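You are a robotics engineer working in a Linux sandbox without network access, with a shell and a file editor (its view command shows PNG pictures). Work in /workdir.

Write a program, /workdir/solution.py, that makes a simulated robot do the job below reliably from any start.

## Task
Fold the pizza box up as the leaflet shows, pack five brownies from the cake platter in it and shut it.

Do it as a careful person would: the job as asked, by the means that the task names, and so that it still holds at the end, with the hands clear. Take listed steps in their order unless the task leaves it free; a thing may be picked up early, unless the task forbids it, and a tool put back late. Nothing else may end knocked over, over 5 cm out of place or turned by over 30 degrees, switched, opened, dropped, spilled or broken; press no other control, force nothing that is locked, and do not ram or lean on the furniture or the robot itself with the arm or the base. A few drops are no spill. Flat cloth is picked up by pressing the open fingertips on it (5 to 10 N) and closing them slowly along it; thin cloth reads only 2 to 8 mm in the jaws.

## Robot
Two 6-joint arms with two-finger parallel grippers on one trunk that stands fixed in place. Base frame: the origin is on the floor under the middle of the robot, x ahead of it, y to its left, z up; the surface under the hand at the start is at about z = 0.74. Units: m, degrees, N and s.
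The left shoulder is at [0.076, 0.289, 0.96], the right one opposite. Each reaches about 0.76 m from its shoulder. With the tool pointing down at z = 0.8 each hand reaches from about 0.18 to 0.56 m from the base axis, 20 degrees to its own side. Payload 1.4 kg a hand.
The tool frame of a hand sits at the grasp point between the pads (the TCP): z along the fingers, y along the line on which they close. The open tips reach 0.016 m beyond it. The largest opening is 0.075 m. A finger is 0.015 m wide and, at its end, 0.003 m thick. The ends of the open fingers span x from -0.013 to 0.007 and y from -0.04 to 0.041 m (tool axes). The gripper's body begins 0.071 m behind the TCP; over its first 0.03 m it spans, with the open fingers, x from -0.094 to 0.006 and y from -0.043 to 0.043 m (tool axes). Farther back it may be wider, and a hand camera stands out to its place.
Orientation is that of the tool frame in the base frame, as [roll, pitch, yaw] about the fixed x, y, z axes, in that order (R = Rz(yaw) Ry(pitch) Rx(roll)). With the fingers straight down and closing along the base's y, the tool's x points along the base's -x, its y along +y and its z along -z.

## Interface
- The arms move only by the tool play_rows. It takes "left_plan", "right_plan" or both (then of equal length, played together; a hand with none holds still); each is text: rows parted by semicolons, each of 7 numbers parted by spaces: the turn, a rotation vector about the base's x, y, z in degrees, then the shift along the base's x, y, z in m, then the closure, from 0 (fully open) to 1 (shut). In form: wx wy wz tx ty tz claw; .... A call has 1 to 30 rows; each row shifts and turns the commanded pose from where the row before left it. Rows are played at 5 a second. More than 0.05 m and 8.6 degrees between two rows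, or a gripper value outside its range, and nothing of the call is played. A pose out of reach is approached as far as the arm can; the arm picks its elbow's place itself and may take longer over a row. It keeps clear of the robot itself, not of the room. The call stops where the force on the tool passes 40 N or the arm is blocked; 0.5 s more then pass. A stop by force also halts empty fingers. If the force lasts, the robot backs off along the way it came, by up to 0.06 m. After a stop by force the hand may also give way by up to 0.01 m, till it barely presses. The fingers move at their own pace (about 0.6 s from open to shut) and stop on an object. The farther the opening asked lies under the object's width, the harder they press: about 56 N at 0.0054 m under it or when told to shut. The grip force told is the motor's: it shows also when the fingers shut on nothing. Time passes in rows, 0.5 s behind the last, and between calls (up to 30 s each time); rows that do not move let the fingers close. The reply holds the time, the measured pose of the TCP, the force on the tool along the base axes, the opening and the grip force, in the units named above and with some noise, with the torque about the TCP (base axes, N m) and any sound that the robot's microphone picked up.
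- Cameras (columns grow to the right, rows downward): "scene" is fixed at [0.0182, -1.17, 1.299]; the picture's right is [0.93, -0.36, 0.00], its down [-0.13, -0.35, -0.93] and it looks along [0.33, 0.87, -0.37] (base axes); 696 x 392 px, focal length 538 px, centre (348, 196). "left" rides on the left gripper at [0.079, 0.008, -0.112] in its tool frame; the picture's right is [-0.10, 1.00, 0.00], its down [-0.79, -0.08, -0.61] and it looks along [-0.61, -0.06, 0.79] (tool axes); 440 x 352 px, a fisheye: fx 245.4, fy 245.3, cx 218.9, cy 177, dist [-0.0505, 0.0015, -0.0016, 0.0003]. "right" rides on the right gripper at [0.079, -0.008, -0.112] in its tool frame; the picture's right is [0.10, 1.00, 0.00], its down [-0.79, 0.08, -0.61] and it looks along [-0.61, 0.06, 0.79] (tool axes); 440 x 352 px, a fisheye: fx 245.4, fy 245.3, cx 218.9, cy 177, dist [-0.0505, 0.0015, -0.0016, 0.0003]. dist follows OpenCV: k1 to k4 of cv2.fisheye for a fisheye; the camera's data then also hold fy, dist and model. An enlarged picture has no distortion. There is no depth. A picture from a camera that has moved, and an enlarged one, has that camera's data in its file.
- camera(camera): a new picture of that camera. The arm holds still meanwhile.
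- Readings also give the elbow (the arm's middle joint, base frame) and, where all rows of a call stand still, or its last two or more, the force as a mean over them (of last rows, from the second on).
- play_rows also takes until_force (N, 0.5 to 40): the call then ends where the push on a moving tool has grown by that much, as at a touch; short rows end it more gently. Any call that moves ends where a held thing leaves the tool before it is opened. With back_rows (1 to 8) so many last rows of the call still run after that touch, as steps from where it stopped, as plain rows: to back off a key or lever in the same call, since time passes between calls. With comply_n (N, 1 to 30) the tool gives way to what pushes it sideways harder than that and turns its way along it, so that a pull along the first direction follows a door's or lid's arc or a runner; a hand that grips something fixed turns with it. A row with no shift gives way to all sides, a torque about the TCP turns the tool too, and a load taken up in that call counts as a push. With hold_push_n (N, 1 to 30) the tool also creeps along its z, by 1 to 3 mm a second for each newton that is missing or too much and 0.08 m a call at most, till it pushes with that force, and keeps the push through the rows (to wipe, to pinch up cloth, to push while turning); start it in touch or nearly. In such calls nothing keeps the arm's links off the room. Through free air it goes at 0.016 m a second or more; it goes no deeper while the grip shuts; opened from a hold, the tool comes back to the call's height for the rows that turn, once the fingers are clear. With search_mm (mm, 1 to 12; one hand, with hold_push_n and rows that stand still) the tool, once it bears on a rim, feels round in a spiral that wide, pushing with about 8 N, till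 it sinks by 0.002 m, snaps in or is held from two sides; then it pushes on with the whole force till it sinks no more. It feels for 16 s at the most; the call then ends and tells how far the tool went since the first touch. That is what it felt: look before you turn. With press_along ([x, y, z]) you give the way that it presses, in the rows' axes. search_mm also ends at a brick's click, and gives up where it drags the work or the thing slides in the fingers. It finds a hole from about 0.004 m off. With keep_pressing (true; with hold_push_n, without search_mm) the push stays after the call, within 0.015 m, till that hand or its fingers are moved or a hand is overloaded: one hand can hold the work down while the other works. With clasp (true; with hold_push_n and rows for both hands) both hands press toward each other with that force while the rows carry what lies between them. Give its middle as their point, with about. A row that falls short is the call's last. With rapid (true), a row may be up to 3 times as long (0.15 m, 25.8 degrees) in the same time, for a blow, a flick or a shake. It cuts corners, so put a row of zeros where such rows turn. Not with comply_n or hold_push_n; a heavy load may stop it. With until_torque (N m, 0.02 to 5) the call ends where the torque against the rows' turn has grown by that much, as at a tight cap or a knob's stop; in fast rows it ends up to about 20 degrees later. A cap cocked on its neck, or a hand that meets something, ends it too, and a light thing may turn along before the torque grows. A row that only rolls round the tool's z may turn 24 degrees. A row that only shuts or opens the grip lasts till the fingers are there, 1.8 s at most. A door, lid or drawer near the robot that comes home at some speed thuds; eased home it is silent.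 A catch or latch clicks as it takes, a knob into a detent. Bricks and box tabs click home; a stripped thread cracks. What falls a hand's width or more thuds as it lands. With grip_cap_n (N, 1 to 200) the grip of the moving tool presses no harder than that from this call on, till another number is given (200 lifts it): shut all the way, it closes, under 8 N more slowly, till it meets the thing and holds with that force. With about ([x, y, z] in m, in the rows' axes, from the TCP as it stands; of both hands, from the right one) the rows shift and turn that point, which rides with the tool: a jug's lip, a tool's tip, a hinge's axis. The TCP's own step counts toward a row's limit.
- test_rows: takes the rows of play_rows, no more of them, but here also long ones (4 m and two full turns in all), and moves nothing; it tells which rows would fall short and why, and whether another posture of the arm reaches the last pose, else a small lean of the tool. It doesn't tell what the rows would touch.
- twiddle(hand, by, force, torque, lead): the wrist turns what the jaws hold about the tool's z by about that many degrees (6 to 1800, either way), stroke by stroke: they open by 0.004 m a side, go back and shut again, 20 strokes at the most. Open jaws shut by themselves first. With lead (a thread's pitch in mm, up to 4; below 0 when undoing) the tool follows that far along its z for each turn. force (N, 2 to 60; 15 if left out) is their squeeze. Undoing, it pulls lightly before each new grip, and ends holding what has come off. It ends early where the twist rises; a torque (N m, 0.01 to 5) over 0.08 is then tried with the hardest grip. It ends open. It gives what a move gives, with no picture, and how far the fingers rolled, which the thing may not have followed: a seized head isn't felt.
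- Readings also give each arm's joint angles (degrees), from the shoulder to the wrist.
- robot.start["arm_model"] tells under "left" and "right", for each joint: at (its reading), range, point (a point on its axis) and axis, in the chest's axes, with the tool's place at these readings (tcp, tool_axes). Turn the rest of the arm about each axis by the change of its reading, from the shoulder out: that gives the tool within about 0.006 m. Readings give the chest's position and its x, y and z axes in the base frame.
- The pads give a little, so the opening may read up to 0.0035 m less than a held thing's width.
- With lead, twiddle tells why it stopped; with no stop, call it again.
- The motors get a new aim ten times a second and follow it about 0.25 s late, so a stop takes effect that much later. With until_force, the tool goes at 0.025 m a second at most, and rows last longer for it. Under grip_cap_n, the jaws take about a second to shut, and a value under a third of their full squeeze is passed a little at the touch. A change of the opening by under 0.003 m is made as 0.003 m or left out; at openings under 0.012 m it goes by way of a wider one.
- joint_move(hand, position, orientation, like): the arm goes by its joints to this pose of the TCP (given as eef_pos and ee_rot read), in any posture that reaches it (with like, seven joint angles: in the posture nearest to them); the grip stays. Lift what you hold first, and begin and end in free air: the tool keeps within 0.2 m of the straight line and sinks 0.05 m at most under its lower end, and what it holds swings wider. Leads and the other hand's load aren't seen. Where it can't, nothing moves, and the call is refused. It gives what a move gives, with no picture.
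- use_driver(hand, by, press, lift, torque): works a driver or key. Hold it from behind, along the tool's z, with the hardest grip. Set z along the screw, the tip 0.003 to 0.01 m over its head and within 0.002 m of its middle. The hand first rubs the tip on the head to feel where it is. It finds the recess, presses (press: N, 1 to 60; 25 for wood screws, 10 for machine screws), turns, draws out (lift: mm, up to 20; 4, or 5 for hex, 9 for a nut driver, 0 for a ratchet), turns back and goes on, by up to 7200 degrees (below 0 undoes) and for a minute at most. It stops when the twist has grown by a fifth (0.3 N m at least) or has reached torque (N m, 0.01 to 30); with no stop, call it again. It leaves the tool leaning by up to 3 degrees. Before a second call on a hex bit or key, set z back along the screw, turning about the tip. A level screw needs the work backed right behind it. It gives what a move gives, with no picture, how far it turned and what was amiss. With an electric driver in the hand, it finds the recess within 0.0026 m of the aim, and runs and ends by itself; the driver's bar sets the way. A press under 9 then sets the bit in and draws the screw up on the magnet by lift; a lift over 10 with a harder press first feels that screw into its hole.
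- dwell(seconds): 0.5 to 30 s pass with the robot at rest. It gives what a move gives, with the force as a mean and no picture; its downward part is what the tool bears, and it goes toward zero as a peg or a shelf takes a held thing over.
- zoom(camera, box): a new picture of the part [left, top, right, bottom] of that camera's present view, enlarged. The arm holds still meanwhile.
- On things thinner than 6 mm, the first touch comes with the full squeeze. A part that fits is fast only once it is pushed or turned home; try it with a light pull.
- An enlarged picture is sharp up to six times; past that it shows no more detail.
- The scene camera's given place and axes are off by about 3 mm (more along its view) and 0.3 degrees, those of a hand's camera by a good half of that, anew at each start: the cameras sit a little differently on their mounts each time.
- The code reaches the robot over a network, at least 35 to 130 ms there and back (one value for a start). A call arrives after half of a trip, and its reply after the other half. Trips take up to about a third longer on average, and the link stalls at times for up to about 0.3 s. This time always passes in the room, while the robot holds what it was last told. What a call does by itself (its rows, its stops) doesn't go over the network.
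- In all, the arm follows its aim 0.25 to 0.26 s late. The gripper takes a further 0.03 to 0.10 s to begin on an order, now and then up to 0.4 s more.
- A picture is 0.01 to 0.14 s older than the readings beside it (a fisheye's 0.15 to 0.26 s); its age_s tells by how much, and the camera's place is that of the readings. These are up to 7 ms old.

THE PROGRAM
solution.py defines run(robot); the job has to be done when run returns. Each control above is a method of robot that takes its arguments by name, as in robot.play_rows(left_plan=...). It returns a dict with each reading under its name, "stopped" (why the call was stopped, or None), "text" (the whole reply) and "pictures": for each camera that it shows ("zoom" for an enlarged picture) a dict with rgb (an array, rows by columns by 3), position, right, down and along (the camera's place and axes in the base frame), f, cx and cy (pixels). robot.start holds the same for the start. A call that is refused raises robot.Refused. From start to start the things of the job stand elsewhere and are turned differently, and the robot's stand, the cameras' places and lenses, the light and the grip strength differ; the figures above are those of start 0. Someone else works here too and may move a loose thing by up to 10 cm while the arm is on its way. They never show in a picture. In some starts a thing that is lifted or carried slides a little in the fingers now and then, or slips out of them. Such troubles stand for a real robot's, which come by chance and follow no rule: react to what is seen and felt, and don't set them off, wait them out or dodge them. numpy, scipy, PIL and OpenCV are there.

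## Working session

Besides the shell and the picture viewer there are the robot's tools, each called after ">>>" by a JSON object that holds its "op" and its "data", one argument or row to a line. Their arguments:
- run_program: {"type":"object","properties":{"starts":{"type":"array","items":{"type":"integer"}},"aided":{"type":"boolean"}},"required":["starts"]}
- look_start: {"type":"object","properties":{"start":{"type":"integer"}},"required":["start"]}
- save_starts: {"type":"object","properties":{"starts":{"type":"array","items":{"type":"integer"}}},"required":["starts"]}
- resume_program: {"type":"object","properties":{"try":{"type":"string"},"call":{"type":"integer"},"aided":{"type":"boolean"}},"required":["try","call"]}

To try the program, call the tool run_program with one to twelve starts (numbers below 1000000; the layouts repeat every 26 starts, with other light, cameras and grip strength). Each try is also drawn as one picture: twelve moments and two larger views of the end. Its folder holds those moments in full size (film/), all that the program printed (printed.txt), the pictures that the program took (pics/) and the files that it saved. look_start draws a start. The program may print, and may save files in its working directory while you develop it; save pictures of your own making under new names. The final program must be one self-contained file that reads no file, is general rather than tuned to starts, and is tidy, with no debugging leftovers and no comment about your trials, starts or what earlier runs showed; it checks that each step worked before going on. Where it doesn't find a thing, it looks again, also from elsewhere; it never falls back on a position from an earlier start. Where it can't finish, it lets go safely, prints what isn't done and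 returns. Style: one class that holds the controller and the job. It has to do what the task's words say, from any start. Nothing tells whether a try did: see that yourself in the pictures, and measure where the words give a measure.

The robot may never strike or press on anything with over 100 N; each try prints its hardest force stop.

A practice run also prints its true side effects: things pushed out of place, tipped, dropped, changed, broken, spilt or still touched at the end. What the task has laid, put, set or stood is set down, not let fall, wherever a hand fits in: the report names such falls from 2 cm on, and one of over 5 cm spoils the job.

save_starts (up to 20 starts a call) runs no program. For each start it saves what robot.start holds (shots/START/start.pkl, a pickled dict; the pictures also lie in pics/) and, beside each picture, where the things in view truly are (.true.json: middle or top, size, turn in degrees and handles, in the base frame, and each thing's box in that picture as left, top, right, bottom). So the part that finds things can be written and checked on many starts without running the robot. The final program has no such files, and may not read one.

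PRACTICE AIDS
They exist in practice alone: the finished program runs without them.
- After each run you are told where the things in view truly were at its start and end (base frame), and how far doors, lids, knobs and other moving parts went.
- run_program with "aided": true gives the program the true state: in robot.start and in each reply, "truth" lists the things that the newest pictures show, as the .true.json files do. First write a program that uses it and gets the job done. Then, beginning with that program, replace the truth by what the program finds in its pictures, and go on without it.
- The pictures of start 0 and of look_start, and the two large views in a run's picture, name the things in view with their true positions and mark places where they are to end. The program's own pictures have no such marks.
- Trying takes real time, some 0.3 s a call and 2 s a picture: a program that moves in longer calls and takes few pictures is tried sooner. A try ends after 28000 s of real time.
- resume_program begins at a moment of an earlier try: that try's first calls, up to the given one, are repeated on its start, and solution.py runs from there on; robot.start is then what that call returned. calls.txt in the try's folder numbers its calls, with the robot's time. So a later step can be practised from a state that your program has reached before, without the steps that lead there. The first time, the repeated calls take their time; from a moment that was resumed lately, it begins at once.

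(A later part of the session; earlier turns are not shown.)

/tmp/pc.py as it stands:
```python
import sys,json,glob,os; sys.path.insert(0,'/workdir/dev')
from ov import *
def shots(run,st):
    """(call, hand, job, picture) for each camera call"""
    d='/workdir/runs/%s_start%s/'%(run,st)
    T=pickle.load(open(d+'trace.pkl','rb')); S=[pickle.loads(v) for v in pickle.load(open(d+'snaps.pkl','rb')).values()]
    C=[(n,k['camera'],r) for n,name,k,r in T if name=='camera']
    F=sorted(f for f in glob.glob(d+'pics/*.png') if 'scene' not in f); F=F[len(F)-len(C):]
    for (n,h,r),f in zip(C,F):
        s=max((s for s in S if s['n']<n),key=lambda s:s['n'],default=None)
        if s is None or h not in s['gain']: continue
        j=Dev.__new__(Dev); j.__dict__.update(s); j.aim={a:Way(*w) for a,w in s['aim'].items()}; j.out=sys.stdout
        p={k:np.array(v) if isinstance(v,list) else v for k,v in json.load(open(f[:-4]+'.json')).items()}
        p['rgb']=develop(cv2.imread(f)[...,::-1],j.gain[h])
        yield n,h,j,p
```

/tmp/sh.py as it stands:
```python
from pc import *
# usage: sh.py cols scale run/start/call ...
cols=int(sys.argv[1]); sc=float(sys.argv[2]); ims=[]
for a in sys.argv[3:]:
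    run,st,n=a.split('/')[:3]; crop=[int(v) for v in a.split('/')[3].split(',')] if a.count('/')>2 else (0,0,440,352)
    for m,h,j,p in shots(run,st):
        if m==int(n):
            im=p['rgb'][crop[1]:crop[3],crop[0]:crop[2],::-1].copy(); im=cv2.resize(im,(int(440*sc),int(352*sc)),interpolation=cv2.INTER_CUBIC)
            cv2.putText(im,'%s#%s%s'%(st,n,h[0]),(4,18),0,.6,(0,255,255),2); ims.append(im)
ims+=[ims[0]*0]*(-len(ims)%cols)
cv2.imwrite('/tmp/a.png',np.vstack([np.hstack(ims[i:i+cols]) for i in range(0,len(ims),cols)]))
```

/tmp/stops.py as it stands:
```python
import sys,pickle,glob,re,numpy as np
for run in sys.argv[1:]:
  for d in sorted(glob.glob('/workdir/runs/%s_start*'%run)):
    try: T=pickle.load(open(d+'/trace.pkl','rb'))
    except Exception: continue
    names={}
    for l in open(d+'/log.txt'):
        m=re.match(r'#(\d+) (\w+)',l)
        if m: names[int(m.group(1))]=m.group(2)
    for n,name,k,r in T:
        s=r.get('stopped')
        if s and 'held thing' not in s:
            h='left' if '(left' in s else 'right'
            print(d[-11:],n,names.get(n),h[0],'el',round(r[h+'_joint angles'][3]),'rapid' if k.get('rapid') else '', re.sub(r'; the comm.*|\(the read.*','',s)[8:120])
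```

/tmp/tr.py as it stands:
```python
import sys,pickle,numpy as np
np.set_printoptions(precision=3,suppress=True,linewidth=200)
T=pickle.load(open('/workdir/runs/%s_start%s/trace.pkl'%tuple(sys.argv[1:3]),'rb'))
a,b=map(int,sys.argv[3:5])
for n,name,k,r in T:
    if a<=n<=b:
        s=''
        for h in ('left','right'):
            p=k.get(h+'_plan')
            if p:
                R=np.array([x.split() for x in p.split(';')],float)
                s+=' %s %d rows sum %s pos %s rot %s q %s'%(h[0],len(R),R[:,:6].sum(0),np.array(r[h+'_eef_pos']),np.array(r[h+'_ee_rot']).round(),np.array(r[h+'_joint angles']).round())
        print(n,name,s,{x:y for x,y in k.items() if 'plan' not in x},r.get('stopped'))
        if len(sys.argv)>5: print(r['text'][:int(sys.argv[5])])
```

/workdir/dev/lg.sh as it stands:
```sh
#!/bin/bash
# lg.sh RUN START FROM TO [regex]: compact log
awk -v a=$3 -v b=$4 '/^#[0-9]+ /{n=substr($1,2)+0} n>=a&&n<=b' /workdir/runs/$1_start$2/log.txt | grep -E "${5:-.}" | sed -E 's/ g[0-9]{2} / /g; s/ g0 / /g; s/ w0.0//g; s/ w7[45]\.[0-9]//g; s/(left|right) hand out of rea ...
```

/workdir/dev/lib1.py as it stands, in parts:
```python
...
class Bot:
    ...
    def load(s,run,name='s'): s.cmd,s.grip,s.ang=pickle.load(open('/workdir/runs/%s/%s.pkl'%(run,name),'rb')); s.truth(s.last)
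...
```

```bash
cd /workdir; grep -n "MARK" runs/098_start77/log.txt | cut -c1-60; W=170 dev/lg.sh 098 77 0 2000 'pick|place|carry|look_in|spot|set_jaws|seek' | head -150
```

```text
15:MARK stage1 #17 t23 
128:MARK stage2 #109 t215 nS=75 nBE=-3 nFE=-2 fS=76 fBE=-5 f
148:MARK stage3 #128 t257 nS=94 nBE=-42 nFE=-42 fS=92 fBE=-3
183:MARK stage4 #162 t331 nS=90 nBE=100 nFE=78 fS=83 fBE=100
217:MARK roll #194 t417 nS=90 nBE=100 nFE=90 FW=91 WT=47 IW=
249:MARK stage5 #227 t485 nS=90 nBE=100 nFE=90 FW=89 WT=90 I
325:MARK stage6 #305 t694 nS=89 nBE=103 nFE=90 FW=90 WT=86 n
463:MARK stop #483 t944 nS=89 nBE=103 nFE=90 BW=24 FW=90 WT=
466:MARK end #485 t948 nS=89 nBE=103 nFE=90 BW=24 FW=90 WT=8
#315 pick |r 289,-414,139 w69.0 F1,-0,0 
#316 pick |r 284,-413,119 w69.0 F-2,-0,1 
#318 pick |r 300,-409,51 w69.0 F-1,-1,1 
#320 pick |r 307,-409,50 w69.0 F-2,-0,0 
#321 pick |r 305,-408,51 w69.0 F-0,0,-0 
#322 pick |r 309,-410,16 w69.0 F-1,0,1 
#323 set_jaws |r 309,-410,14 w42.2 g4 F1,0,1 
#324 pick |r 305,-410,34 w42.2 g4 F0,-0,-2 
#325 carry |r 159,-87,89 w42.2 g3 F-4,-3,-1 
#326 carry |r 160,-85,91 w42.2 g4 F-2,-2,0 
#327 carry |r 42,-44,91 w42.2 g3 F-1,-1,-1 
#328 place |r 40,-45,15 w42.2 g3 F-1,-2,1 
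#329 place |r 44,-51,11 w42.2 g4 F-0,-0,2 
#330 set_jaws |r 44,-55,10 w62.2 F-1,-0,1 
#331 place |r 44,-57,87 w62.2 F2,2,-0 
#332 look_in |r 43,-58,155 w62.2 F-1,0,0 OOR 4 0.013
#333 look_in |r -4,-70,170 F0,-0,-2 
#334 look_in SEE r ok 0.74 181 anew est 376,151,-0.6 FW~89(90)±2 WT~76(86)±4 IW~113(93)±4 BW~21(24)±2 L~-1(3)±4 FL~75(77)±8 fS~84(90)±1 fFE~84(90)±2 fBE~105(103)±6 fW~87(
#335 pick |r 277,-367,136 w69.0 F-2,0,-0 
#336 pick |r 275,-366,129 w69.0 F-1,0,-0 
#338 pick |r 294,-365,65 w69.0 F-1,-1,-0 
#339 pick |r 289,-366,53 w69.0 F-2,0,1 
#341 pick |r 292,-366,50 w69.0 F-3,-0,0 
#342 pick |r 292,-366,48 w69.0 F-2,-0,-0 
#343 pick |r 296,-365,16 w69.0 F-1,0,-0 
#344 set_jaws |r 295,-365,15 w42.1 g4 F-1,-0,1 
#345 pick |r 292,-366,39 w42.1 g3 F-0,1,-0 
#346 carry |r 162,-173,73 w42.1 g3 F0,-0,-1 
#347 carry |r 160,-172,93 w42.1 g3 F-1,0,-1 
#348 carry |r -38,-42,101 w42.1 g3 F0,0,-0 
#349 carry |r -39,-44,95 w42.1 g3 F-0,-2,-1 
#350 place |r -39,-41,24 w42.1 g3 F0,1,1 
#351 place |r -36,-52,16 w42.1 g4 F1,1,2 
#352 set_jaws |r -39,-55,15 w62.1 F-1,0,1 
#353 place |r -38,-57,93 w62.1 F-0,-0,-1 
#354 look_in |r 3,-65,191 w73.8 F-1,-1,-0 
#355 look_in SEE r ok 0.85 198 est 372,136,-0.9 FW~93(90)±1 WT~68(86)±4 IW~119(93)±4 BW~21(24)±2 L~-0(3)±4 FL~75(77)±8 fS~88(90)±1 fFE~85(90)±2 fBE~103(103)±6 fW~87(93)±4
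#356 pick |r 271,-279,125 w70.7 F0,-0,1 
#358 pick |r 293,-270,53 w70.7 F-2,-1,0 
#360 pick |r 297,-266,50 w70.7 F-2,-0,-0 
#361 pick |r 299,-265,18 w70.7 F1,-0,0 
#362 set_jaws |r 298,-266,12 w42.6 g3 F-2,-1,1 
#363 pick |r 296,-266,36 w42.6 g3 F1,0,-1 
#364 carry |r 158,-31,64 w42.6 g3 F-2,-2,-0 
#365 carry |r 158,-29,83 w42.6 g3 F0,-0,-1 
#366 carry |r 42,11,95 w42.6 g3 F-1,-1,-1 
#367 place |r 38,12,16 w42.6 g3 F-0,-2,-0 
#368 place |r 41,-3,15 w42.6 g4 F1,2,2 
#369 set_jaws B369,117,-1.0 |r 41,-6,12 w61.4 F1,0,0 
#370 place |r 41,-9,92 w61.4 F-1,-1,-0 
#371 look_in |r 3,-63,184 w73.8 F2,1,1 
#372 look_in SEE r ok 0.84 190 est 370,131,-0.9 FW~92(90)±1 WT~62(86)±4 IW~123(93)±4 BW~21(24)±3 L~0(3)±4 FL~75(77)±9 fS~88(90)±1 fFE~84(90)±2 fBE~94(103)±10 fW~87(93)±5 
#373 pick |r 268,-197,125 w70.7 F2,-0,1 
#375 pick |r 291,-196,56 w70.7 F-3,-1,0 
#376 pick |r 292,-193,48 w70.7 F-2,-1,-0 
#377 pick |r 294,-190,55 w70.7 F-1,1,0 
#379 pick |r 298,-184,59 w70.7 F-2,-1,0 
#380 pick |r 294,-184,49 w70.7 F0,0,-0 
#381 pick |r 296,-185,15 w70.7 F-0,0,1 
#382 set_jaws |r 296,-186,13 w43.4 g2 F-1,0,0 
#383 pick |r 292,-188,34 w43.4 g2 F-0,-0,-2 
#384 carry |r 159,-25,66 w43.4 g2 F-1,-1,-0 
#385 carry |r 157,-25,87 w43.4 g2 F1,1,-2 
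#386 carry |r 41,52,95 w43.4 g3 F-2,-4,-1 
#387 place |r 40,56,19 w43.4 g2 F0,0,-0 
#388 place |r 44,45,14 w43.4 g2 F1,1,1 
#389 set_jaws |r 43,45,13 w62.2 F1,1,-1 
#390 place |r 42,41,90 w62.2 F-1,-0,-2 
#391 look_in |r 6,-62,187 F1,2,0 
#392 look_in SEE r ok 0.96 214 est 370,122,-1.0 FW~89(90)±1 WT~59(86)±3 IW~126(93)±4 BW~22(24)±3 L~0(3)±4 FL~75(77)±9 fS~89(90)±1 fFE~82(90)±2 fBE~96(103)±6 fW~87(93)±5 n
#394 pick |l 44,54,122 w69.0 F-0,-0,0 
#396 pick |l 39,54,45 w69.0 F-0,-1,0 
#398 pick |l 41,59,117 w69.0 F0,0,1 
#400 pick |l 41,58,46 w69.0 F-1,-1,1 
#402 pick |l 41,62,116 w69.0 F-1,-1,1 
#404 pick |l 40,60,44 w69.0 F-0,1,0 
#406 look_in |l -1,-1,193 w73.0 F-1,1,0 
#407 look_in SEE l ok 0.80 99 est 369,122,-0.9 FW~89(90)±1 WT~59(86)±3 IW~126(93)±4 BW~22(24)±3 L~0(3)±4 FL~75(77)±10 fS~89(90)±1 fFE~82(90)±2 fBE~100(103)±4 fW~87(93)±5 
#408 pick |l 45,61,116 w70.1 F-0,1,-0 
#410 pick |l 44,59,46 w70.1 F-0,0,1 
#412 pick |l 41,58,115 w70.1 F-0,1,0 
#414 look_in |l -1,-3,188 w73.9 F-0,0,-1 
#415 look_in SEE l ok 0.75 98 est 369,123,-0.8 FW~89(90)±1 WT~58(86)±3 IW~126(93)±4 BW~22(24)±3 L~0(3)±4 FL~75(77)±10 fS~89(90)±1 fFE~82(90)±2 fBE~100(103)±4 fW~87(93)±5 
#416 pick |l 45,60,115 w70.1 F-0,-1,1 
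#418 pick |l 42,59,45 w70.1 F-1,-0,0 
#420 pick |l 41,60,113 w70.1 F-1,1,0 
#422 pick |l 41,58,46 w70.1 F-0,-0,1 
#424 pick |l 40,62,116 w70.1 F-1,-0,0 
#426 pick |l 40,59,44 w70.1 F-2,0,0 
#428 look_in |l -2,-2,193 w73.9 F-2,0,0 
#429 look_in SEE l ok 0.74 101 est 369,123,-0.8 FW~90(90)±1 WT~58(86)±3 IW~126(93)±4 BW~22(24)±3 L~0(3)±4 FL~75(77)±10 fS~89(90)±1 fFE~82(90)±2 fBE~100(103)±4 fW~87(93)±5
#430 pick |l 45,61,115 w70.1 F0,-1,1 
#432 pick |l 43,58,45 w70.1 F0,0,0 
#434 pick |l 43,57,116 w70.1 F0,-1,0 
#436 look_in |l -1,-0,188 w73.9 F-1,0,-1 
#437 look_in SEE l ok 0.73 105 est 369,123,-0.8 FW~90(90)±1 WT~58(86)±3 IW~126(93)±4 BW~22(24)±3 L~0(3)±4 FL~75(77)±11 fS~89(90)±1 fFE~83(90)±2 fBE~100(103)±4 fW~87(93)±5
#438 pick |l 45,60,116 w70.1 F-0,-0,1 
#440 look_in |l -0,-2,191 w73.9 F-1,0,0 
#441 look_in SEE l ok 0.80 107 est 369,123,-0.8 FW~90(90)±1 WT~57(86)±3 IW~126(93)±4 BW~22(24)±3 L~0(3)±4 FL~75(77)±11 fS~90(90)±1 fFE~83(90)±2 fBE~100(103)±4 fW~87(93)±5
#443 pick |r 260,-111,124 w71.4 F0,-0,0 
#445 pick |r 286,-114,52 w71.4 F-4,-2,0 
#446 pick |r 291,-110,53 w71.4 F-3,-2,0 
#447 pick |r 291,-107,56 w71.4 F1,1,-1 
#449 pick |r 295,-101,57 w71.4 F-4,-1,-0 
#450 pick |r 293,-103,50 w71.4 F-2,-1,-0 
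#451 pick |r 295,-101,22 w71.4 F-1,-1,0 
#452 set_jaws |r 295,-100,19 w41.6 g4 F-1,-0,1 
#453 pick |r 288,-105,33 w41.4 g4 F-1,-1,-1 
#454 pick |r 293,-102,45 w41.4 g4 F-1,-0,-0 
#456 carry |r 159,-25,44 F-2,-1,0 
#456 carry |r 159,-25,44 F-2,-1,0 
#457 set_jaws |r 158,-24,46 w61.8 F-2,-1,-1 
#458 place |r 158,-25,120 w61.8 F-1,-1,-1 
#459 look_in |r -46,-45,181 F1,1,0 
#460 look_in SEE r ok 0.94 292 est 369,122,-1.1 FW~89(90)±1 WT~54(86)±3 IW~129(93)±4 BW~22(24)±2 L~3(3)±2 FL~75(77)±11 fS~89(90)±1 fFE~81(90)±2 fBE~100(103)±4 fW~87(93)±3
#462 pick |l 45,57,115 w71.0 F1,-0,1 
#464 pick |l 42,57,46 w71.0 F0,0,1 
#466 pick |l 42,59,114 w71.0 F-0,-1,0 
#468 pick |l 41,59,46 w71.0 F-0,-1,1 
#470 pick |l 41,61,115 w71.0 F-1,-0,0 
#472 pick |l 41,58,46 w71.0 F0,-0,0 
#474 look_in |l -2,-1,194 w73.9 F-1,1,-0 
#475 look_in SEE l ok 0.73 100 est 369,122,-1.0 FW~90(90)±1 WT~53(86)±3 IW~129(93)±4 BW~22(24)±2 L~3(3)±2 FL~75(77)±12 fS~90(90)±1 fFE~81(90)±2 fBE~100(103)±4 fW~87(93)±3
#476 pick |l 45,60,116 w70.1 F-0,-0,1 
#478 pick |l 39,58,44 w70.1 F-1,1,0 
#480 pick |l 42,58,117 w70.1 F-0,-0,0 
#482 look_in |l -1,-2,193 F-1,1,-1 
#483 look_in SEE l ok 0.76 103 est 369,123,-0.9 FW~90(90)±1 WT~53(86)±3 IW~129(93)±4 BW~21(24)±2 L~3(3)±2 FL~75(77)±12 fS~90(90)±1 fFE~82(90)±2 fBE~100(103)±4 fW~87(93)±3
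```

```bash
cd /workdir; cat src/a_head.py | sed -n 1,140p
```

```text
"""Fold a pizza box from its flat blank, pack five brownies in it and shut it.

Frames: "base" is the robot's frame. The "box" frame sits on the table under the middle of the box's floor,
with X across the box (away from the robot), Y toward its front wall and Z up. Lengths are in m, forces in N,
angles in degrees except in the arm's joints and in the estimator's state, which are in radians.
"""
import re
from collections import namedtuple
from functools import partial
from itertools import product

import cv2
import numpy as np
from scipy.ndimage import center_of_mass, map_coordinates
from scipy.spatial.transform import Rotation

HANDS = ('left', 'right')
OTHER = {'left': 'right', 'right': 'left'}
SIDE = {'left': 1, 'right': -1}
EYE = X, Y, Z = np.eye(3)
SKEW = np.cross(EYE, EYE[:, None]).reshape(3, 9)
TABLE = 0.74
CARD = 0.003
OPEN = 0.075
TIP = np.array([-0.001, 0, 0.016])      # between the fingers' ends, in the tool frame
HEEL = np.array([-0.094, 0, -0.071])    # the corner of the gripper's body that is opposite to the camera
FINGER = np.array([[x, y, z] for z, xs, ys in ((0.018, (-0.012, 0.009), (-0.002, 0.005)), (-0.06, (-0.06, 0.009), (-0.002, 0.025)))
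                   for x in xs for y in ys])          # the corners of a wedge that holds a finger
NONE = np.zeros(3)


# ---------------------------------------------------------------- rotations

def vec(*values):
    return np.array(values, float)


def spin(rotvec):
    """Rotation matrix of a rotation vector in radians. Like the functions of the arms, it also takes stacks."""
    angle = np.sqrt(np.square(rotvec).sum(-1))[..., None, None] + 1e-12
    skew = (rotvec @ SKEW).reshape(*angle.shape[:-2], 3, 3) / angle
    return EYE + np.sin(angle) * skew + (1 - np.cos(angle)) * (skew @ skew)


def turn(axis, degrees):
    return spin(np.radians(degrees)[..., None] * axis)


def apply(matrix, vector):
    return (matrix @ vector[..., None])[..., 0]


def undo(matrix):
    return np.swapaxes(matrix, -1, -2)


def cross(a, b):
    a, b = np.asarray(a), np.asarray(b)
    return a[..., [1, 2, 0]] * b[..., [2, 0, 1]] - a[..., [2, 0, 1]] * b[..., [1, 2, 0]]


def rotvec_of(matrix):
    return Rotation.from_matrix(matrix).as_rotvec()


def cos(degrees):
    return np.cos(np.radians(degrees))


def sin(degrees):
    return np.sin(np.radians(degrees))


def attitude(yaw=0, pitch=0, roll=0):
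    """Tool pointing down. At yaw 0 it closes along Y, with its camera toward -X; pitch swings the tips to +X."""
    return turn(Z, yaw) @ turn(Y, -pitch) @ turn(X, roll) @ np.diag([-1.0, 1.0, -1.0])


# ---------------------------------------------------------------- the arms

UPPER_ARM, FOREARM, WRIST, ELBOW_BEND = 0.264, 0.25224, 0.074, np.radians(13.76)
WRIST_TO_TCP = vec(0.044, 0, 0.1663)
JOINT_RANGE = np.radians([[-148, 148], [-88, 118], [2, 175], [-88, 88], [-88, 88], [-118, 118]])
STIFFNESS = vec(80, 80, 80, 10, 10, 10)                    # of the motors, N m / rad
BORNE = np.triu(np.ones((6, 6))) * vec(0, 1.5, 1.0, 0.45, 0.4, 0.8)      # the links' masses that each joint bears
FLEX = 0.07                                                # of the links, as a share of the motors' give
MOST_STRAIN = 0.084                                        # a command farther from the tool counts as a blocked arm
FRICTION_LAG = np.radians([0.23, 0.6, 0.36, 0.28, 0.35, 0.28])
# The robot keeps the commanded hand (these points of it, in the tool frame) away from a ledge of its trunk.
HULL = np.array([[x, side * y, z] for side in (-1, 1) for x, y, z in (
    (0.004, 0.04, 0.012), (0.004, 0.05, -0.03), (-0.035, 0.054, -0.029), (-0.093, 0.06, -0.063), (0.004, 0.061, -0.058),
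    (-0.092, 0.023, -0.095), (0.004, 0.035, -0.104), (0.042, 0.003, -0.135), (0.097, 0.002, -0.124), (-0.052, 0.036, -0.203))])
LEDGE = vec(0, 0, 0.8295), vec(0.144, 1, 0.0255)           # its middle and half size
COLUMN = vec(0, 0, -0.03), vec(0.05, 0.06, 0.09)           # the same for the foot of each arm, from its root
POLE = vec(-0.055, 0)                                      # an upright between the arms
LEDGE_GAP = 0.024


def outside(points, middle, half):
    """How far points are from a box."""
    x, y, z = (np.abs(points[..., k] - middle[..., k]) - half[..., k] for k in range(3))
    return np.sqrt(sum(np.maximum(part, 0) ** 2 for part in (x, y, z))) + np.minimum(np.maximum(np.maximum(x, y), z), 0)


def finger_faces(width):
    """The wedge that holds both fingers, in the tool frame: outward normals and their distances."""
    normals = np.array([[0, 0, 1], [1, 0, 0], [-1, 0, 0.6], [0, 1, 0.2], [0, -1, 0.2], [0, 0, -1]])
    lengths = np.linalg.norm(normals, axis=1)
    return normals / lengths[:, None], vec(0.016, 0.007, 0.0196, width / 2 + 0.0062, width / 2 + 0.0062, 0.071) / lengths


def forward(root, q):
    """TCP position and orientation, Jacobian, the joints' torque from the arm's weight, and spots on the forearm."""
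    q = np.moveaxis(q, -1, 0)[..., None]
    swing = spin(q[0] * Z)
    outward, across, up = swing[..., 0], swing[..., 1], swing[..., 2]
    shoulder = root + 0.02 * outward
    elbow = shoulder + UPPER_ARM * (np.sin(q[1]) * outward + np.cos(q[1]) * Z)
    slope = q[1] + q[2] - ELBOW_BEND
    wrist = elbow + FOREARM * (np.sin(slope) * outward + np.cos(slope) * Z)
    link = swing @ spin((q[1] + q[2] + q[3]) * Y)
    centre = wrist + WRIST * link[..., 2]
    tool = link @ spin(q[4] * X) @ spin(q[5] * Z)
    tcp = centre + tool @ WRIST_TO_TCP
    points = np.stack([shoulder - 0.02 * outward, shoulder, elbow, wrist, centre, centre], -2)
    axes = np.stack([up, across, across, across, link[..., 0], tool[..., 2]], -2)
    jacobian = undo(np.concatenate([cross(axes, tcp[..., None, :] - points), axes], -1))
    middles = np.stack([shoulder, (shoulder + elbow) / 2, (elbow + wrist) / 2, centre, centre, (centre + tcp) / 2], -2)
    moments = BORNE @ middles - BORNE.sum(1)[:, None] * points
    forearm = np.stack([wrist + share * (elbow - wrist) for share in (0, 0.2, 0.44)], -2)
    return tcp, tool, jacobian, (cross(moments, -9.8 * Z) * axes).sum(-1), forearm


def inverse(root, tcp, tool):
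    """Joint angles for a TCP pose, and how many m of reach are to spare."""
    x, y, z = np.moveaxis(tcp - tool @ WRIST_TO_TCP - root, -1, 0)
    swing = np.arctan2(y, x)
    local = spin(-swing[..., None] * Z) @ tool
    pitch = np.arctan2(local[..., 0, 2], local[..., 2, 2]) % (2 * np.pi)
    out, up = np.hypot(x, y) - 0.02 - WRIST * np.sin(pitch), z - WRIST * np.cos(pitch)
```

```bash
cd /workdir; ls runs/098_start77 | head -20; cd /tmp; python3 sh.py 3 1 098/77/334 098/77/355 098/77/372 098/77/392 098/77/460 098/77/483
```

```text
calls.txt
film
film.png
log.txt
pics
pics.pkl
printed.txt
snaps.pkl
solution.py
trace.pkl
```

View /tmp/a.png

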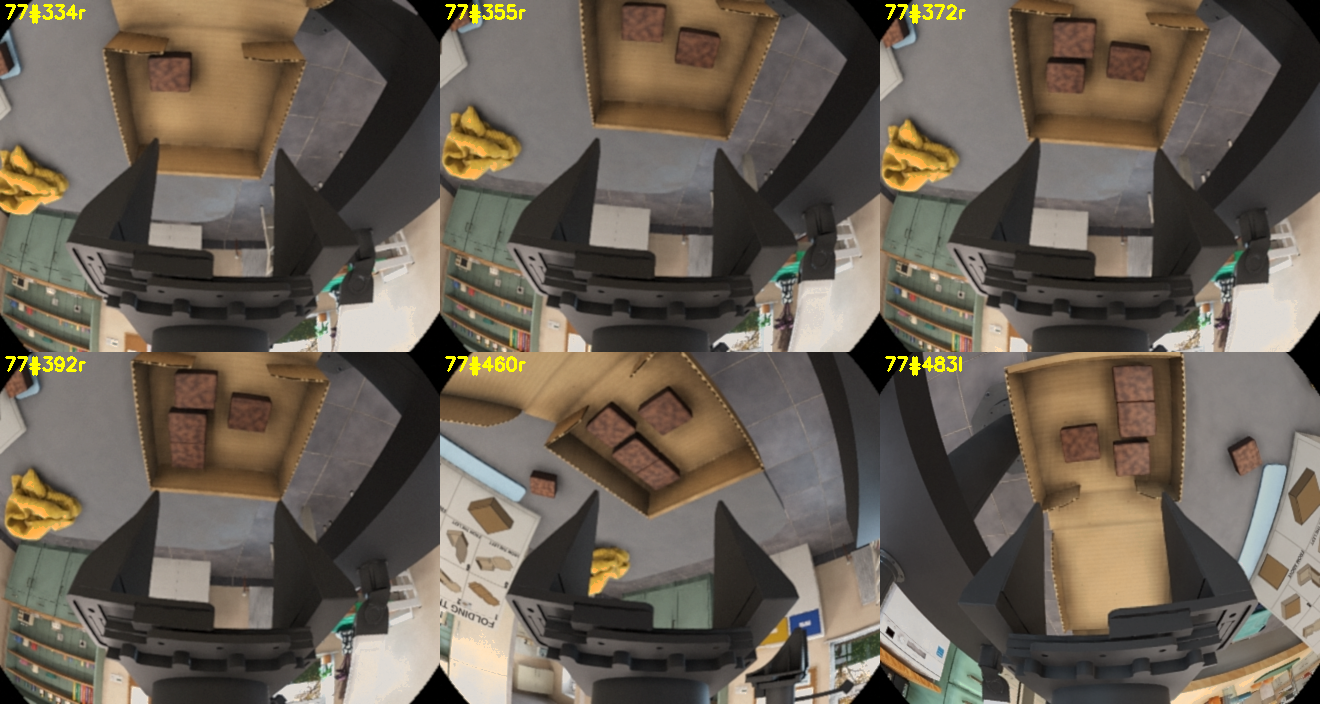

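```bash
cd /workdir; W=260 dev/lg.sh 098 64 0 2000 'twist' | head -30; grep -n "def obstacles" -A14 src/*.py; grep -n "def find_brownies" -A32 src/b_see.py; python3 /tmp/stops.py 098 | head -40
```

```text
PLAN twist_sid s9 [364. 0. 0.] l far side 0.035 [-90. 0. 0.]
#56 twist_sid B385,8,0.0 fS=144 fFE=-13 fBE=-13 |l 73,33,23 w3.6 F-1,0,6 
#57 twist_sid B386,9,2.0 tilt1 fS=90 fFE=-4 FW=1 fBE=-4 BW=-2 |l 97,36,29 w2.0 F-2,1,1 
#59 twist_sid SEE l ok 0.94 129 est 365,-1,-0.8 fS~76(76)±1 fFE~-3(-4)±2 fBE~-5(-4)±4
PLAN twist_sid s5 [340. 0. 0.] r near side -0.035 [90. 25. 0.]
#81 twist_sid B400,27,-4.0 nS=143 nBE=-13 BW=0 nFE=-13 |r -40,-4,28 w2.4 F-11,-6,18 
#82 twist_sid B372,11,2.0 tilt1 nS=89 nBE=-1 BW=-1 nFE=-1 |r -91,-28,41 w2.0 F2,0,2 
#85 twist_sid SEE r ok 0.91 118 est 360,8,1.4 fS~75(75)±2 fFE~-5(-4)±1 fBE~-4(-4)±2 nS~74(76)±1 nFE~-5(-1)±3 nBE~-4(-1)±4
#278 twist |r 125,-279,103 w65.6 F0,1,-0 
#279 twist B378,309,-20.0 tilt14 L=2 |r 124,-277,102 w2.0 F1,1,-0 
#281 twist |r 68,-281,103 w2.0 F-0,1,-0 
#282 twist FL=-5 fW=86 |r 86,-307,192 w25.2 F-1,-1,-1 
#289 twist |r -121,-272,110 w64.8 F-0,-0,0 
#290 twist B381,261,-8.0 tilt13 nW=26 |r -120,-271,112 w2.4 F0,1,0 
#292 twist B382,259,-8.0 tilt13 IW=98 WT=82 nW=158 FL=-25 L=-2 |r -63,-277,104 w3.6 F-1,-1,1 
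#293 twist B383,259,-8.0 tilt14 FL=-12 nW=93 L=-1 |r -89,-311,191 w24.8 F1,2,0 
#300 twist B385,153,10.0 tilt5 |r 3,-330,120 w64.8 F-0,-0,0 
#301 twist B385,154,10.0 tilt5 FL=0 |r 2,-332,118 w2.0 F3,-0,-1 
#303 twist B386,146,10.0 tilt6 FL=134 L=0 |r -2,-313,84 w2.0 F0,-0,-0 
#304 twist B387,147,11.0 tilt6 FL=78 |r -32,-301,193 w25.2 F-1,-0,-0 
src/d_job.py:34:    def obstacles(self):
src/d_job.py-35-        return self.rim()[self.rim()[:, 2] > 0.008][::2]
src/d_job.py-36-
src/d_job.py-37-    def room(self, places):
src/d_job.py-38-        """How many mm the box would have to spare at these places, toward the platter and the table's edge."""
src/d_job.py-39-        rim, (x, _, yaw) = self.rim()[::2], places.T
src/d_job.py-40-        far = (np.outer(np.cos(yaw), rim[:, 0]) - np.outer(np.sin(yaw), rim[:, 1]) - 0.008 * (rim[:, 2] > 0.012)).max(1)
src/d_job.py-41-        return 1000 * np.minimum(self.platter_edge - far - x + 0.004, x + np.minimum(0.1 * np.sin(yaw), 0) - self.table_edge - 0.035)
src/d_job.py-42-
src/d_job.py-43-    def over_table(self, way):
src/d_job.py-44-        """How many mm the fingers keep off the platter and, where they are down on the table, off its edge."""
src/d_job.py-45-        x, _, z = np.moveaxis(way.tcp + TIP[2] * way.tool[..., 2] - TABLE * Z, -1, 0)
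src/d_job.py-46-        half = (np.asarray(way.width) / 2 + 0.005) * np.abs(way.tool[..., 0, 1])
src/d_job.py-47-        return 1000 * np.minimum(self.platter_edge - x - half + 0.5 * np.maximum(z - 0.03, 0), x - half - self.table_edge - 0.012 + (z > 0.008))
src/d_job.py-48-
270:    def find_brownies(self, hand, picture, height, near, reach):
271-        """The brownies that lie so high over the table, within reach (x, y) of a place: x, y, yaw and certainty."""
272-        pitch, corner = 0.002, near - reach - BROWNIE[0]
273-        view = self.from_above(hand, picture, height + BROWNIE[2], corner, tuple((2 * (near - corner) / pitch).astype(int)), pitch)
274-        return find_squares(find_cake(view), round(BROWNIE[0] / pitch)) * [pitch, pitch, 1, 1] + [*corner, 0, 0]
098_start61 176 None l el 74  in row 1 (left hand): the arm was blocked
098_start61 179 None l el 73  in row 1 (left hand): the force on the tool passed its limit at 42 N 
098_start61 182 None l el 73  in row 1 (left hand): the force on the tool passed its limit at 43 N 
098_start61 184 None l el 74  in row 12 (left hand): the arm was blocked (hand on something outside)
098_start61 268 t597 l el 130  in row 1 (left hand): the force on the tool passed its limit at 52 N 
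098_start64 225 None l el 77  in row 1 (left hand): the arm was blocked
098_start64 228 None l el 77  in row 1 (left hand): the force on the tool passed its limit at 43 N 
098_start64 280 None r el 116  in row 30 (right hand): the arm was blocked
098_start64 314 t682 l el 135  in row 1 (left hand): the force on the tool passed its limit at 53 N 
098_start64 327 t707 r el 48 rapid in row 9 (right hand): the arm was blocked
098_start64 347 t741 r el 42 rapid in row 10 (right hand): the arm was blocked
098_start77 86 t178 l el 105  in row 10 (left hand): the force on the tool passed its limit at 40 N 
098_start77 198 None l el 73  in row 1 (left hand): the arm was blocked
098_start77 201 None l el 73  in row 1 (left hand): the force on the tool passed its limit at 43 N 
098_start77 204 None l el 72  in row 1 (left hand): the force on the tool passed its limit at 44 N 
098_start77 207 None l el 72  in row 1 (left hand): the force on the tool passed its limit at 43 N 
098_start77 213 None l el 72  in row 1 (left hand): the force on the tool passed its limit at 44 N 
098_start77 216 None l el 73  in row 1 (left hand): the force on the tool passed its limit at 42 N 
098_start77 219 None l el 73  in row 1 (left hand): the force on the tool passed its limit at 42 N 
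098_start77 222 None l el 73  in row 1 (left hand): the force on the tool passed its limit at 42 N 
098_start77 303 t685 l el 116  in row 1 (left hand): the force on the tool passed its limit at 48 N 
098_start80 186 None l el 76  in row 1 (left hand): the force on the tool passed its limit at 45 N 
098_start80 189 None l el 75  in row 1 (left hand): the force on the tool passed its limit at 45 N 
098_start80 192 None l el 76  in row 1 (left hand): the force on the tool passed its limit at 45 N 
098_start80 275 t603 l el 130  in row 1 (left hand): the force on the tool passed its limit at 58 N 
098_start82 181 None l el 73  in row 1 (left hand): the force on the tool passed its limit at 42 N 
098_start82 184 None l el 74  in row 1 (left hand): the force on the tool passed its limit at 45 N 
098_start82 187 None l el 73  in row 1 (left hand): the force on the tool passed its limit at 45 N 
098_start82 190 None l el 73  in row 1 (left hand): the force on the tool passed its limit at 45 N 
098_start82 192 None l el 73  in row 10 (left hand): the arm was blocked (hand on something outside)
098_start82 196 None l el 73  in row 1 (left hand): the force on the tool passed its limit at 44 N 
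098_start82 199 None l el 73  in row 1 (left hand): the force on the tool passed its limit at 45 N 
098_start82 285 t622 l el 116  in row 1 (left hand): the force on the tool passed its limit at 46 N 
098_start84 194 None l el 88  in row 1 (left hand): the force on the tool passed its limit at 41 N 
098_start84 197 None l el 87  in row 1 (left hand): the force on the tool passed its limit at 46 N 
098_start84 200 None l el 87  in row 2 (left hand): the force on the tool passed its limit at 45 N 
098_start84 285 t643 l el 137  in row 1 (left hand): the force on the tool passed its limit at 46 N 
098_start85 72 t137 l el 106  in row 10 (left hand): the force on the tool passed its limit at 40 N 
098_start85 194 None r el 109  in row 4 (right hand): the force on the tool passed its limit at 40 N 
098_start85 198 None l el 74  in row 1 (left hand): the arm was blocked
```

```bash
cd /workdir; W=230 dev/lg.sh 098 64 318 352 | cut -c1-230; grep -n "^#280 \|^#281 " runs/098_start64/log.txt | cut -c1-250; python3 /tmp/tr.py 098 64 280 281 | cut -c1-600; python3 /tmp/stops.py 098 | grep rapid;  python3 /tmp/stops.py 097 | grep rapid; python3 /tmp/stops.py 096 | grep rapid
```

```text
#318 overhead |l 48,-19,216 F-0,0,-0 
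#320 overhead |l 31,-20,232 F-1,1,-1 
#322 park |l 6,328,228 F0,1,1 
#323 overhead |r 48,-223,227 F0,0,1 
#325 overhead |r 23,-225,221 F-3,-3,-1 
#327 pick |r 213,-241,95 w71.2 F-1,-0,-2 stopped in row 9 (right hand): the arm was blocked; the commanded pose is now the measured one
#328 pick |r 237,-233,136 w71.2 F-2,-1,-1 
#329 pick |r 228,-237,114 w71.2 F1,1,0 
#331 pick |r 240,-234,51 w71.2 F1,1,0 
#333 pick |r 242,-236,48 w71.2 F0,1,-0 
#334 pick |r 240,-236,6 w71.2 F-1,-1,0 
#335 set_jaws |r 241,-236,5 w45.6 g2 F-2,-0,0 
#336 set_jaws |r 240,-236,5 w45.6 g3 F-3,-0,0 
#337 pick |r 239,-237,31 w44.4 g9 F2,1,-1 
#338 carry |r 157,-127,41 w41.6 g3 F-1,-1,-1 
#339 carry |r 158,-124,90 w41.6 g3 F-1,-0,-1 
#340 carry |r 39,-48,90 w41.6 g4 F1,2,0 
#341 place |r 38,-46,14 w41.6 g3 F-0,-1,2 
#342 place |r 41,-52,10 w41.6 g4 F0,2,4 
#343 set_jaws |r 37,-57,5 w61.6 F-0,2,2 
#344 place |r 38,-62,86 w61.6 F1,2,0 
#345 look_in |r 0,-35,191 F-1,-0,0 
#346 look_in SEE r ok 0.81 160 est 309,121,-0.3 FW~90(89)±1 WT~78(89)±3 IW~96(91)±4 BW~27(22)±4 FL~75(78)±8 fS~90(91)±1 fFE~83(90)±2 fBE~108(103)±4 fW~99(86)±4 nS~88(89)±1 nFE~84(90)±2 nBE~100(103)±4 nW~87(93)±7
#347 pick |r 210,-170,101 w68.8 F-1,-1,-0 stopped in row 10 (right hand): the arm was blocked; the commanded pose is now the measured one
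#348 pick |r 236,-152,141 w68.8 F-2,-1,-1 
#349 pick |r 229,-156,126 w68.8 F0,0,0 
#351 pick |r 241,-150,51 w68.8 F-2,-1,-1 
320:#281 t588 recover:815 fW=158 FL=-16 L=-0 |l -15,99,17 w8.8 g32 F0,2,4 
321:#281 t588 twist:1542  |r 68,-281,103 w2.0 g51 F-0,1,-0 
280 play_rows  r 30 rows sum [ -47.633 -120.002   88.969   -0.084    0.035    0.029] pos [0.317 0.076 0.986] rot [-125.    4.  -55.] q [ 69.   8.   0. 116.   4. 115. -66.] {} stopped in row 30 (right hand): the arm was blocked; the commanded pose is now the measured one
281 play_rows  l 1 rows sum [ 0.201 -0.193  0.252 -0.001 -0.004 -0.004] pos [0.39  0.416 0.772] rot [-166.    1.  162.] q [-21.  45.   0.  92.  51.  78. -39.] {} None
098_start64 327 t707 r el 48 rapid in row 9 (right hand): the arm was blocked
098_start64 347 t741 r el 42 rapid in row 10 (right hand): the arm was blocked
098_start90 314 t685 r el 52 rapid in row 8 (right hand): the arm was blocked
098_start90 335 t719 r el 40 rapid in row 10 (right hand): the arm was blocked
098_start90 337 t721 r el 34 rapid in row 6 (right hand): the arm was blocked
098_start90 412 t842 r el 45 rapid in row 10 (right hand): the arm was blocked
097_start64 277 t606 r el 30 rapid in row 7 (right hand): the arm was blocked
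097_start64 287 t623 r el 46 rapid in row 11 (right hand): the arm was blocked
097_start64 374 t763 r el 49 rapid in row 10 (right hand): the arm was blocked
096_start64 308 t653 r el 52 rapid in row 8 (right hand): the arm was blocked
```

```bash
cd /workdir; python3 /tmp/tr.py 098 64 325 329 | cut -c1-400; python3 /tmp/tr.py 098 64 345 348 | cut -c1-400; python3 /tmp/tr.py 098 90 312 316 | cut -c1-400;  python3 /tmp/tr.py 098 90 333 338 | cut -c1-400; ls runs/098_start64/film; python3 - <<'E'
import pickle
T=pickle.load(open('/workdir/runs/098_start64/trace.pkl','rb'))
for n,name,k,r in T:
    if n in (327,347): print(k); print(r['text'])
E
```

```text
325 play_rows  r 5 rows sum [-9.949 34.948  2.644 -0.007 -0.004 -0.031] pos [ 0.354 -0.067  0.984] rot [ 178.   10. -170.] q [36. 22.  0. 76. 72. 92. 26.] {'rapid': True} None
326 camera  {'camera': 'right'} None
327 play_rows  r 9 rows sum [  1.668 -15.907 -11.083   0.205  -0.016  -0.084] pos [ 0.547 -0.084  0.867] rot [179.  21. 180.] q [24. 56.  0. 48. 57. 98. 23.] {'rapid': True} stopped in row 9 (right hand): the arm was blocked; the commanded pose is now the measured one
328 play_rows  r 3 rows sum [ 2.452 -5.027 -0.174  0.015  0.003  0.035] pos [ 0.568 -0.075  0.914] rot [176.  27. 178.] q [24. 54.  0. 43. 56. 98. 23.] {} None
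329 play_rows  r 3 rows sum [-0.897  2.79  -0.458 -0.008 -0.004 -0.02 ] pos [ 0.559 -0.08   0.889] rot [177.  24. 179.] q [24. 55.  0. 46. 56. 98. 23.] {} None
345 play_rows  r 5 rows sum [-0.522  1.034 -0.214 -0.049  0.025  0.095] pos [0.308 0.13  0.963] rot [-173.   18.  -88.] q [ 62.  45.   0.  46.  70.  87. -29.] {'rapid': True} None
346 camera  {'camera': 'right'} None
347 play_rows  r 10 rows sum [ 16.913  -4.45  -82.428   0.249  -0.134  -0.055] pos [ 0.54  -0.01   0.878] rot [ 179.   26. -174.] q [ 32.  59.   0.  42.  55. 100.  24.] {'rapid': True} stopped in row 10 (right hand): the arm was blocked; the commanded pose is now the measured one
348 play_rows  r 3 rows sum [ 3.763 -4.96   0.005  0.014  0.014  0.031] pos [0.562 0.006 0.925] rot [ 174.   34. -176.] q [ 32.  56.   0.  38.  52. 100.  24.] {} None
312 play_rows  r 5 rows sum [-9.512 34.921  2.799 -0.005 -0.003 -0.029] pos [ 0.354 -0.068  0.984] rot [ 178.   10. -170.] q [36. 22.  0. 76. 72. 92. 26.] {'rapid': True} None
313 camera  {'camera': 'right'} None
314 play_rows  r 8 rows sum [  1.602 -16.031 -11.112   0.204  -0.018  -0.084] pos [ 0.543 -0.089  0.868] rot [179.  21. 180.] q [24. 54.  0. 52. 55. 97. 23.] {'rapid': True} stopped in row 8 (right hand): the arm was blocked; the commanded pose is now the measured one
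315 play_rows  r 3 rows sum [ 1.777 -4.49  -0.316  0.017  0.002  0.033] pos [ 0.568 -0.081  0.919] rot [176.  28. 178.] q [24. 52.  0. 45. 56. 98. 23.] {} None
316 play_rows  r 3 rows sum [-0.518  2.458 -0.06  -0.006 -0.001 -0.021] pos [ 0.562 -0.083  0.898] rot [176.  25. 178.] q [24. 53.  0. 47. 55. 97. 23.] {} None
333 play_rows  r 5 rows sum [-0.382  1.242 -0.127 -0.049  0.026  0.095] pos [0.308 0.127 0.956] rot [-174.   17.  -88.] q [ 61.  46.   0.  46.  70.  87. -29.] {'rapid': True} None
334 camera  {'camera': 'right'} None
335 play_rows  r 10 rows sum [ 17.199  -5.649 -89.766   0.249  -0.132  -0.05 ] pos [ 0.55  -0.007  0.902] rot [176.  30. 178.] q [ 32.  57.   0.  40.  56. 103.  31.] {'rapid': True} stopped in row 10 (right hand): the arm was blocked; the commanded pose is now the measured one
336 camera  {'camera': 'right'} None
337 play_rows  r 9 rows sum [  1.795 -12.893  -0.355   0.03    0.027   0.011] pos [ 0.532 -0.015  0.876] rot [-177.   26. -179.] q [ 34.  62.   0.  34.  63. 106.  30.] {'rapid': True} stopped in row 6 (right hand): the arm was blocked; the commanded pose is now the measured one
338 play_rows  r 5 rows sum [  8.465 -17.365   0.258   0.047   0.035   0.037] pos [0.588 0.019 0.929] rot [170.  44. 173.] q [ 34.  55.   0.  44.  40. 109.  30.] {} None
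00_0s.png
01_42s.png
02_90s.png
03_145s.png
04_208s.png
05_292s.png
06_407s.png
07_561s.png
08_734s.png
09_908s.png
10_1064s.png
11_1215s.png
{'right_plan': '-0.42602 -2.23420 -1.48773 0.03211 0.00284 -0.00179 0.01333;0.69483 -3.33528 -2.43349 0.05007 0.00370 -0.00473 0.01333;0.56695 -3.80573 -2.83792 0.05309 -0.00364 -0.01006 0.02667;0.31077 -3.38035 -2.58589 0.04246 -0.00991 -0.01252 0.04000;0.08585 -2.17264 -1.73751 0.02482 -0.00981 -0.00984 0.05333;0.42950 -0.96450 -0.00000 0.00456 0.00203 -0.01775 0.06667;0.00538 -0.01209 -0.00000 -0.00132 -0.00059 -0.02278 0.06667;0.00105 -0.00235 0.00000 -0.00075 -0.00033 -0.00454 0.06667;0.00000 -0.00000 0.00000 -0.00000 -0.00000 -0.00000 0.06667', 'rapid': True}
time_s: 707.4
left_eef_pos: [0.3164, 0.4636, 0.9861]
left_ee_rot: [-179.2, 2.9, -174.8]
left_contact_force: [-0.1, 0.6, -0.2]
left_ft_torque: [0.03, -0.01, -0.01]
left_grip_width: 0.0748
left_gripper_force: 0.1
left_joint angles: [-30.1, 13.7, 0.0, 87.4, 76.7, 88.0, -24.9]
left_elbow: [0.1309, 0.341, 1.217]
right_eef_pos: [0.547, -0.0835, 0.8674]
right_ee_rot: [178.9, 20.7, 179.7]
right_contact_force: [-1.4, -0.2, -1.6]
right_ft_torque: [-0.02, 0.04, -0.01]
right_grip_width: 0.0712
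right_gripper_force: 0.1
right_joint angles: [24.5, 56.0, 0.0, 47.5, 57.1, 97.5, 23.3]
right_elbow: [0.277, -0.2011, 1.1069]
right joints allow a turn about the tool's z of: [90.0, -140.0]
chest position: [-0.0, -0.0, 0.96]
chest axes: [[1.0, 0.0, 0.0], [0.0, 1.0, 0.0], [0.0, 0.0, 1.0]]
stops so far: 5, the hardest at 53 N
stopped in row 9 (right hand): the arm was blocked; the commanded pose is now the measured one
{'right_plan': '1.18210 -0.09017 -12.68861 0.04148 -0.01560 0.00017 0.01333;3.12222 -0.28299 -18.59138 0.05536 -0.02243 -0.00052 0.01333;4.34762 -0.73686 -20.90213 0.06032 -0.03421 -0.00126 0.02667;4.46244 -1.21183 -18.31841 0.05038 -0.03833 -0.00142 0.04000;3.21139 -1.19776 -11.92742 0.03119 -0.02930 -0.00089 0.05333;0.56430 -0.89438 0.00000 0.00638 0.00403 -0.00774 0.06667;0.01335 -0.02116 -0.00000 0.00394 0.00249 -0.02494 0.06667;0.00774 -0.01227 0.00000 -0.00005 -0.00003 -0.01522 0.06667;0.00161 -0.00255 0.00000 -0.00023 -0.00014 -0.00321 0.06667;0.00000 -0.00000 0.00000 -0.00000 -0.00000 -0.00000 0.06667', 'rapid': True}
time_s: 741.1
left_eef_pos: [0.3164, 0.4636, 0.9862]
left_ee_rot: [-179.1, 2.9, -174.8]
left_contact_force: [-1.4, -0.2, -0.3]
left_ft_torque: [0.01, -0.01, 0.01]
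left_grip_width: 0.0748
left_gripper_force: 0.0
left_joint angles: [-30.2, 13.6, 0.0, 87.4, 76.7, 88.0, -24.9]
left_elbow: [0.1309, 0.341, 1.217]
right_eef_pos: [0.5398, -0.0102, 0.8778]
right_ee_rot: [178.7, 26.4, -173.7]
right_contact_force: [-0.8, -1.2, -0.2]
right_ft_torque: [0.0, 0.01, 0.01]
right_grip_width: 0.0688
right_gripper_force: 0.0
right_joint angles: [32.3, 58.6, 0.0, 41.6, 55.3, 100.0, 23.5]
right_elbow: [0.267, -0.1692, 1.0981]
right joints allow a turn about the tool's z of: [90.0, -140.0]
chest position: [-0.0, -0.0, 0.96]
chest axes: [[1.0, 0.0, 0.0], [0.0, 1.0, 0.0], [0.0, 0.0, 1.0]]
stops so far: 6, the hardest at 53 N
stopped in row 10 (right hand): the arm was blocked; the commanded pose is now the measured one
```

View /workdir/runs/098_start64/film.png

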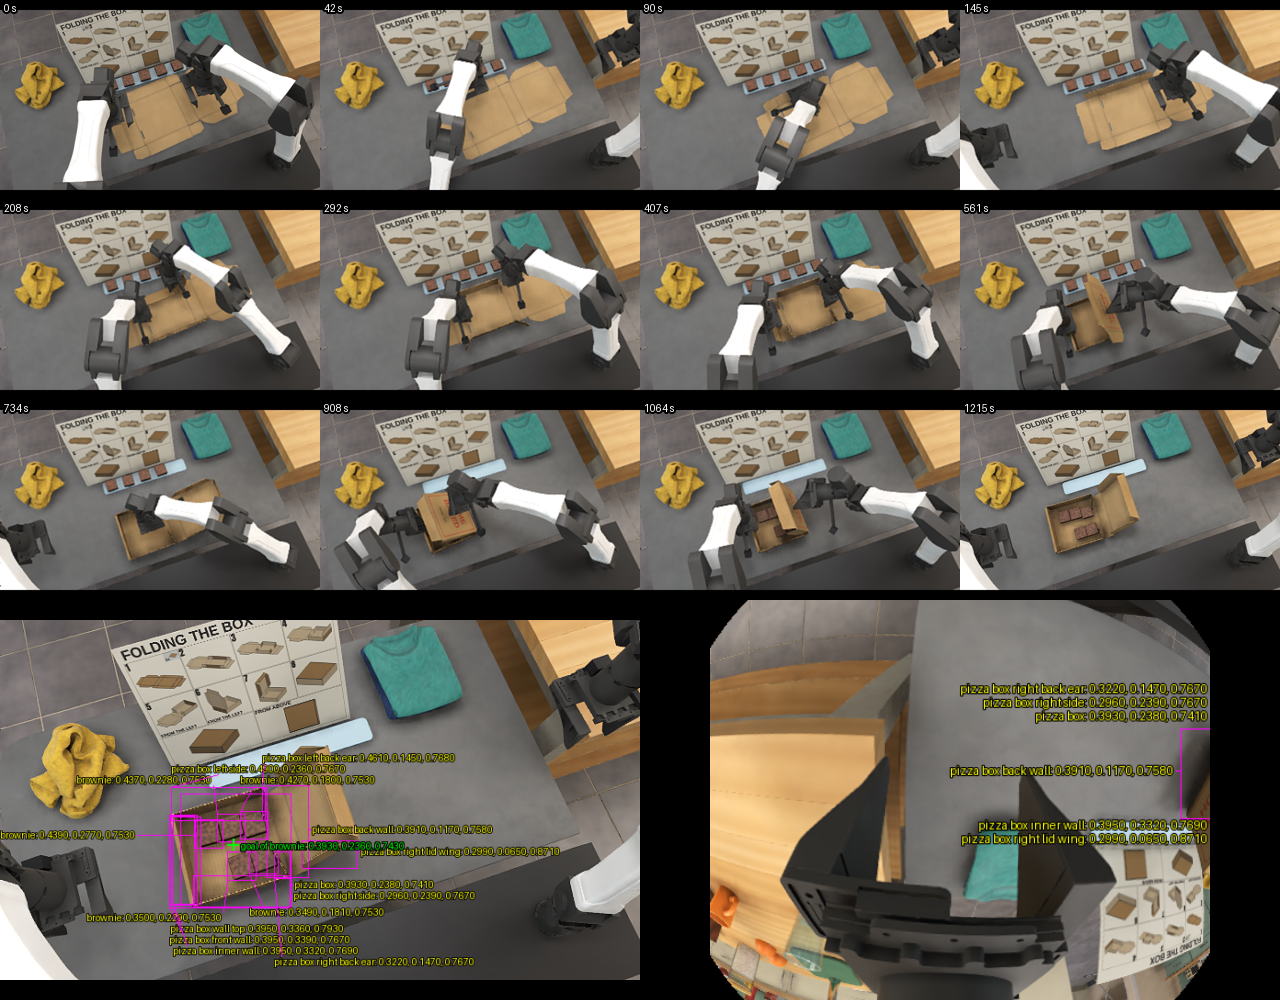

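```bash
cd /workdir; cat shots/12/*scene*.true.json 2>/dev/null | python3 -c "
import json,sys
d=json.load(sys.stdin)
for t in (d if isinstance(d,list) else d.get('things',[])):
    if 'pizza' not in t['name']: print({k:v for k,v in t.items() if k!='box'})
"; ls shots | head -50; ls shots/12; cd /tmp; python3 sh.py 3 1 098/64/326 098/64/330 098/64/350 098/90/336 098/90/339 098/64/317
```

```text
0
1
10
11
12
13
14
15
16
17
18
19
2
20
200
201
202
203
204
205
206
207
208
209
21
210
211
212
213
214
215
216
217
218
219
22
23
24
25
3
4
5
6
7
8
9
pics
start.pklTraceback (most recent call last):
  File "<string>", line 3, in <module>
    d=json.load(sys.stdin)
    return loads(fp.read(),
        cls=cls, object_hook=object_hook,
        parse_float=parse_float, parse_int=parse_int,
        parse_constant=parse_constant, object_pairs_hook=object_pairs_hook, **kw)
    return _default_decoder.decode(s)
           ~~~~~~~~~~~~~~~~~~~~~~~^^^
    obj, end = self.raw_decode(s, idx=_w(s, 0).end())
               ~~~~~~~~~~~~~~~^^^^^^^^^^^^^^^^^^^^^^^
    raise JSONDecodeError("Expecting value", s, err.value) from None
json.decoder.JSONDecodeError: Expecting value: line 1 column 1 (char 0)
```

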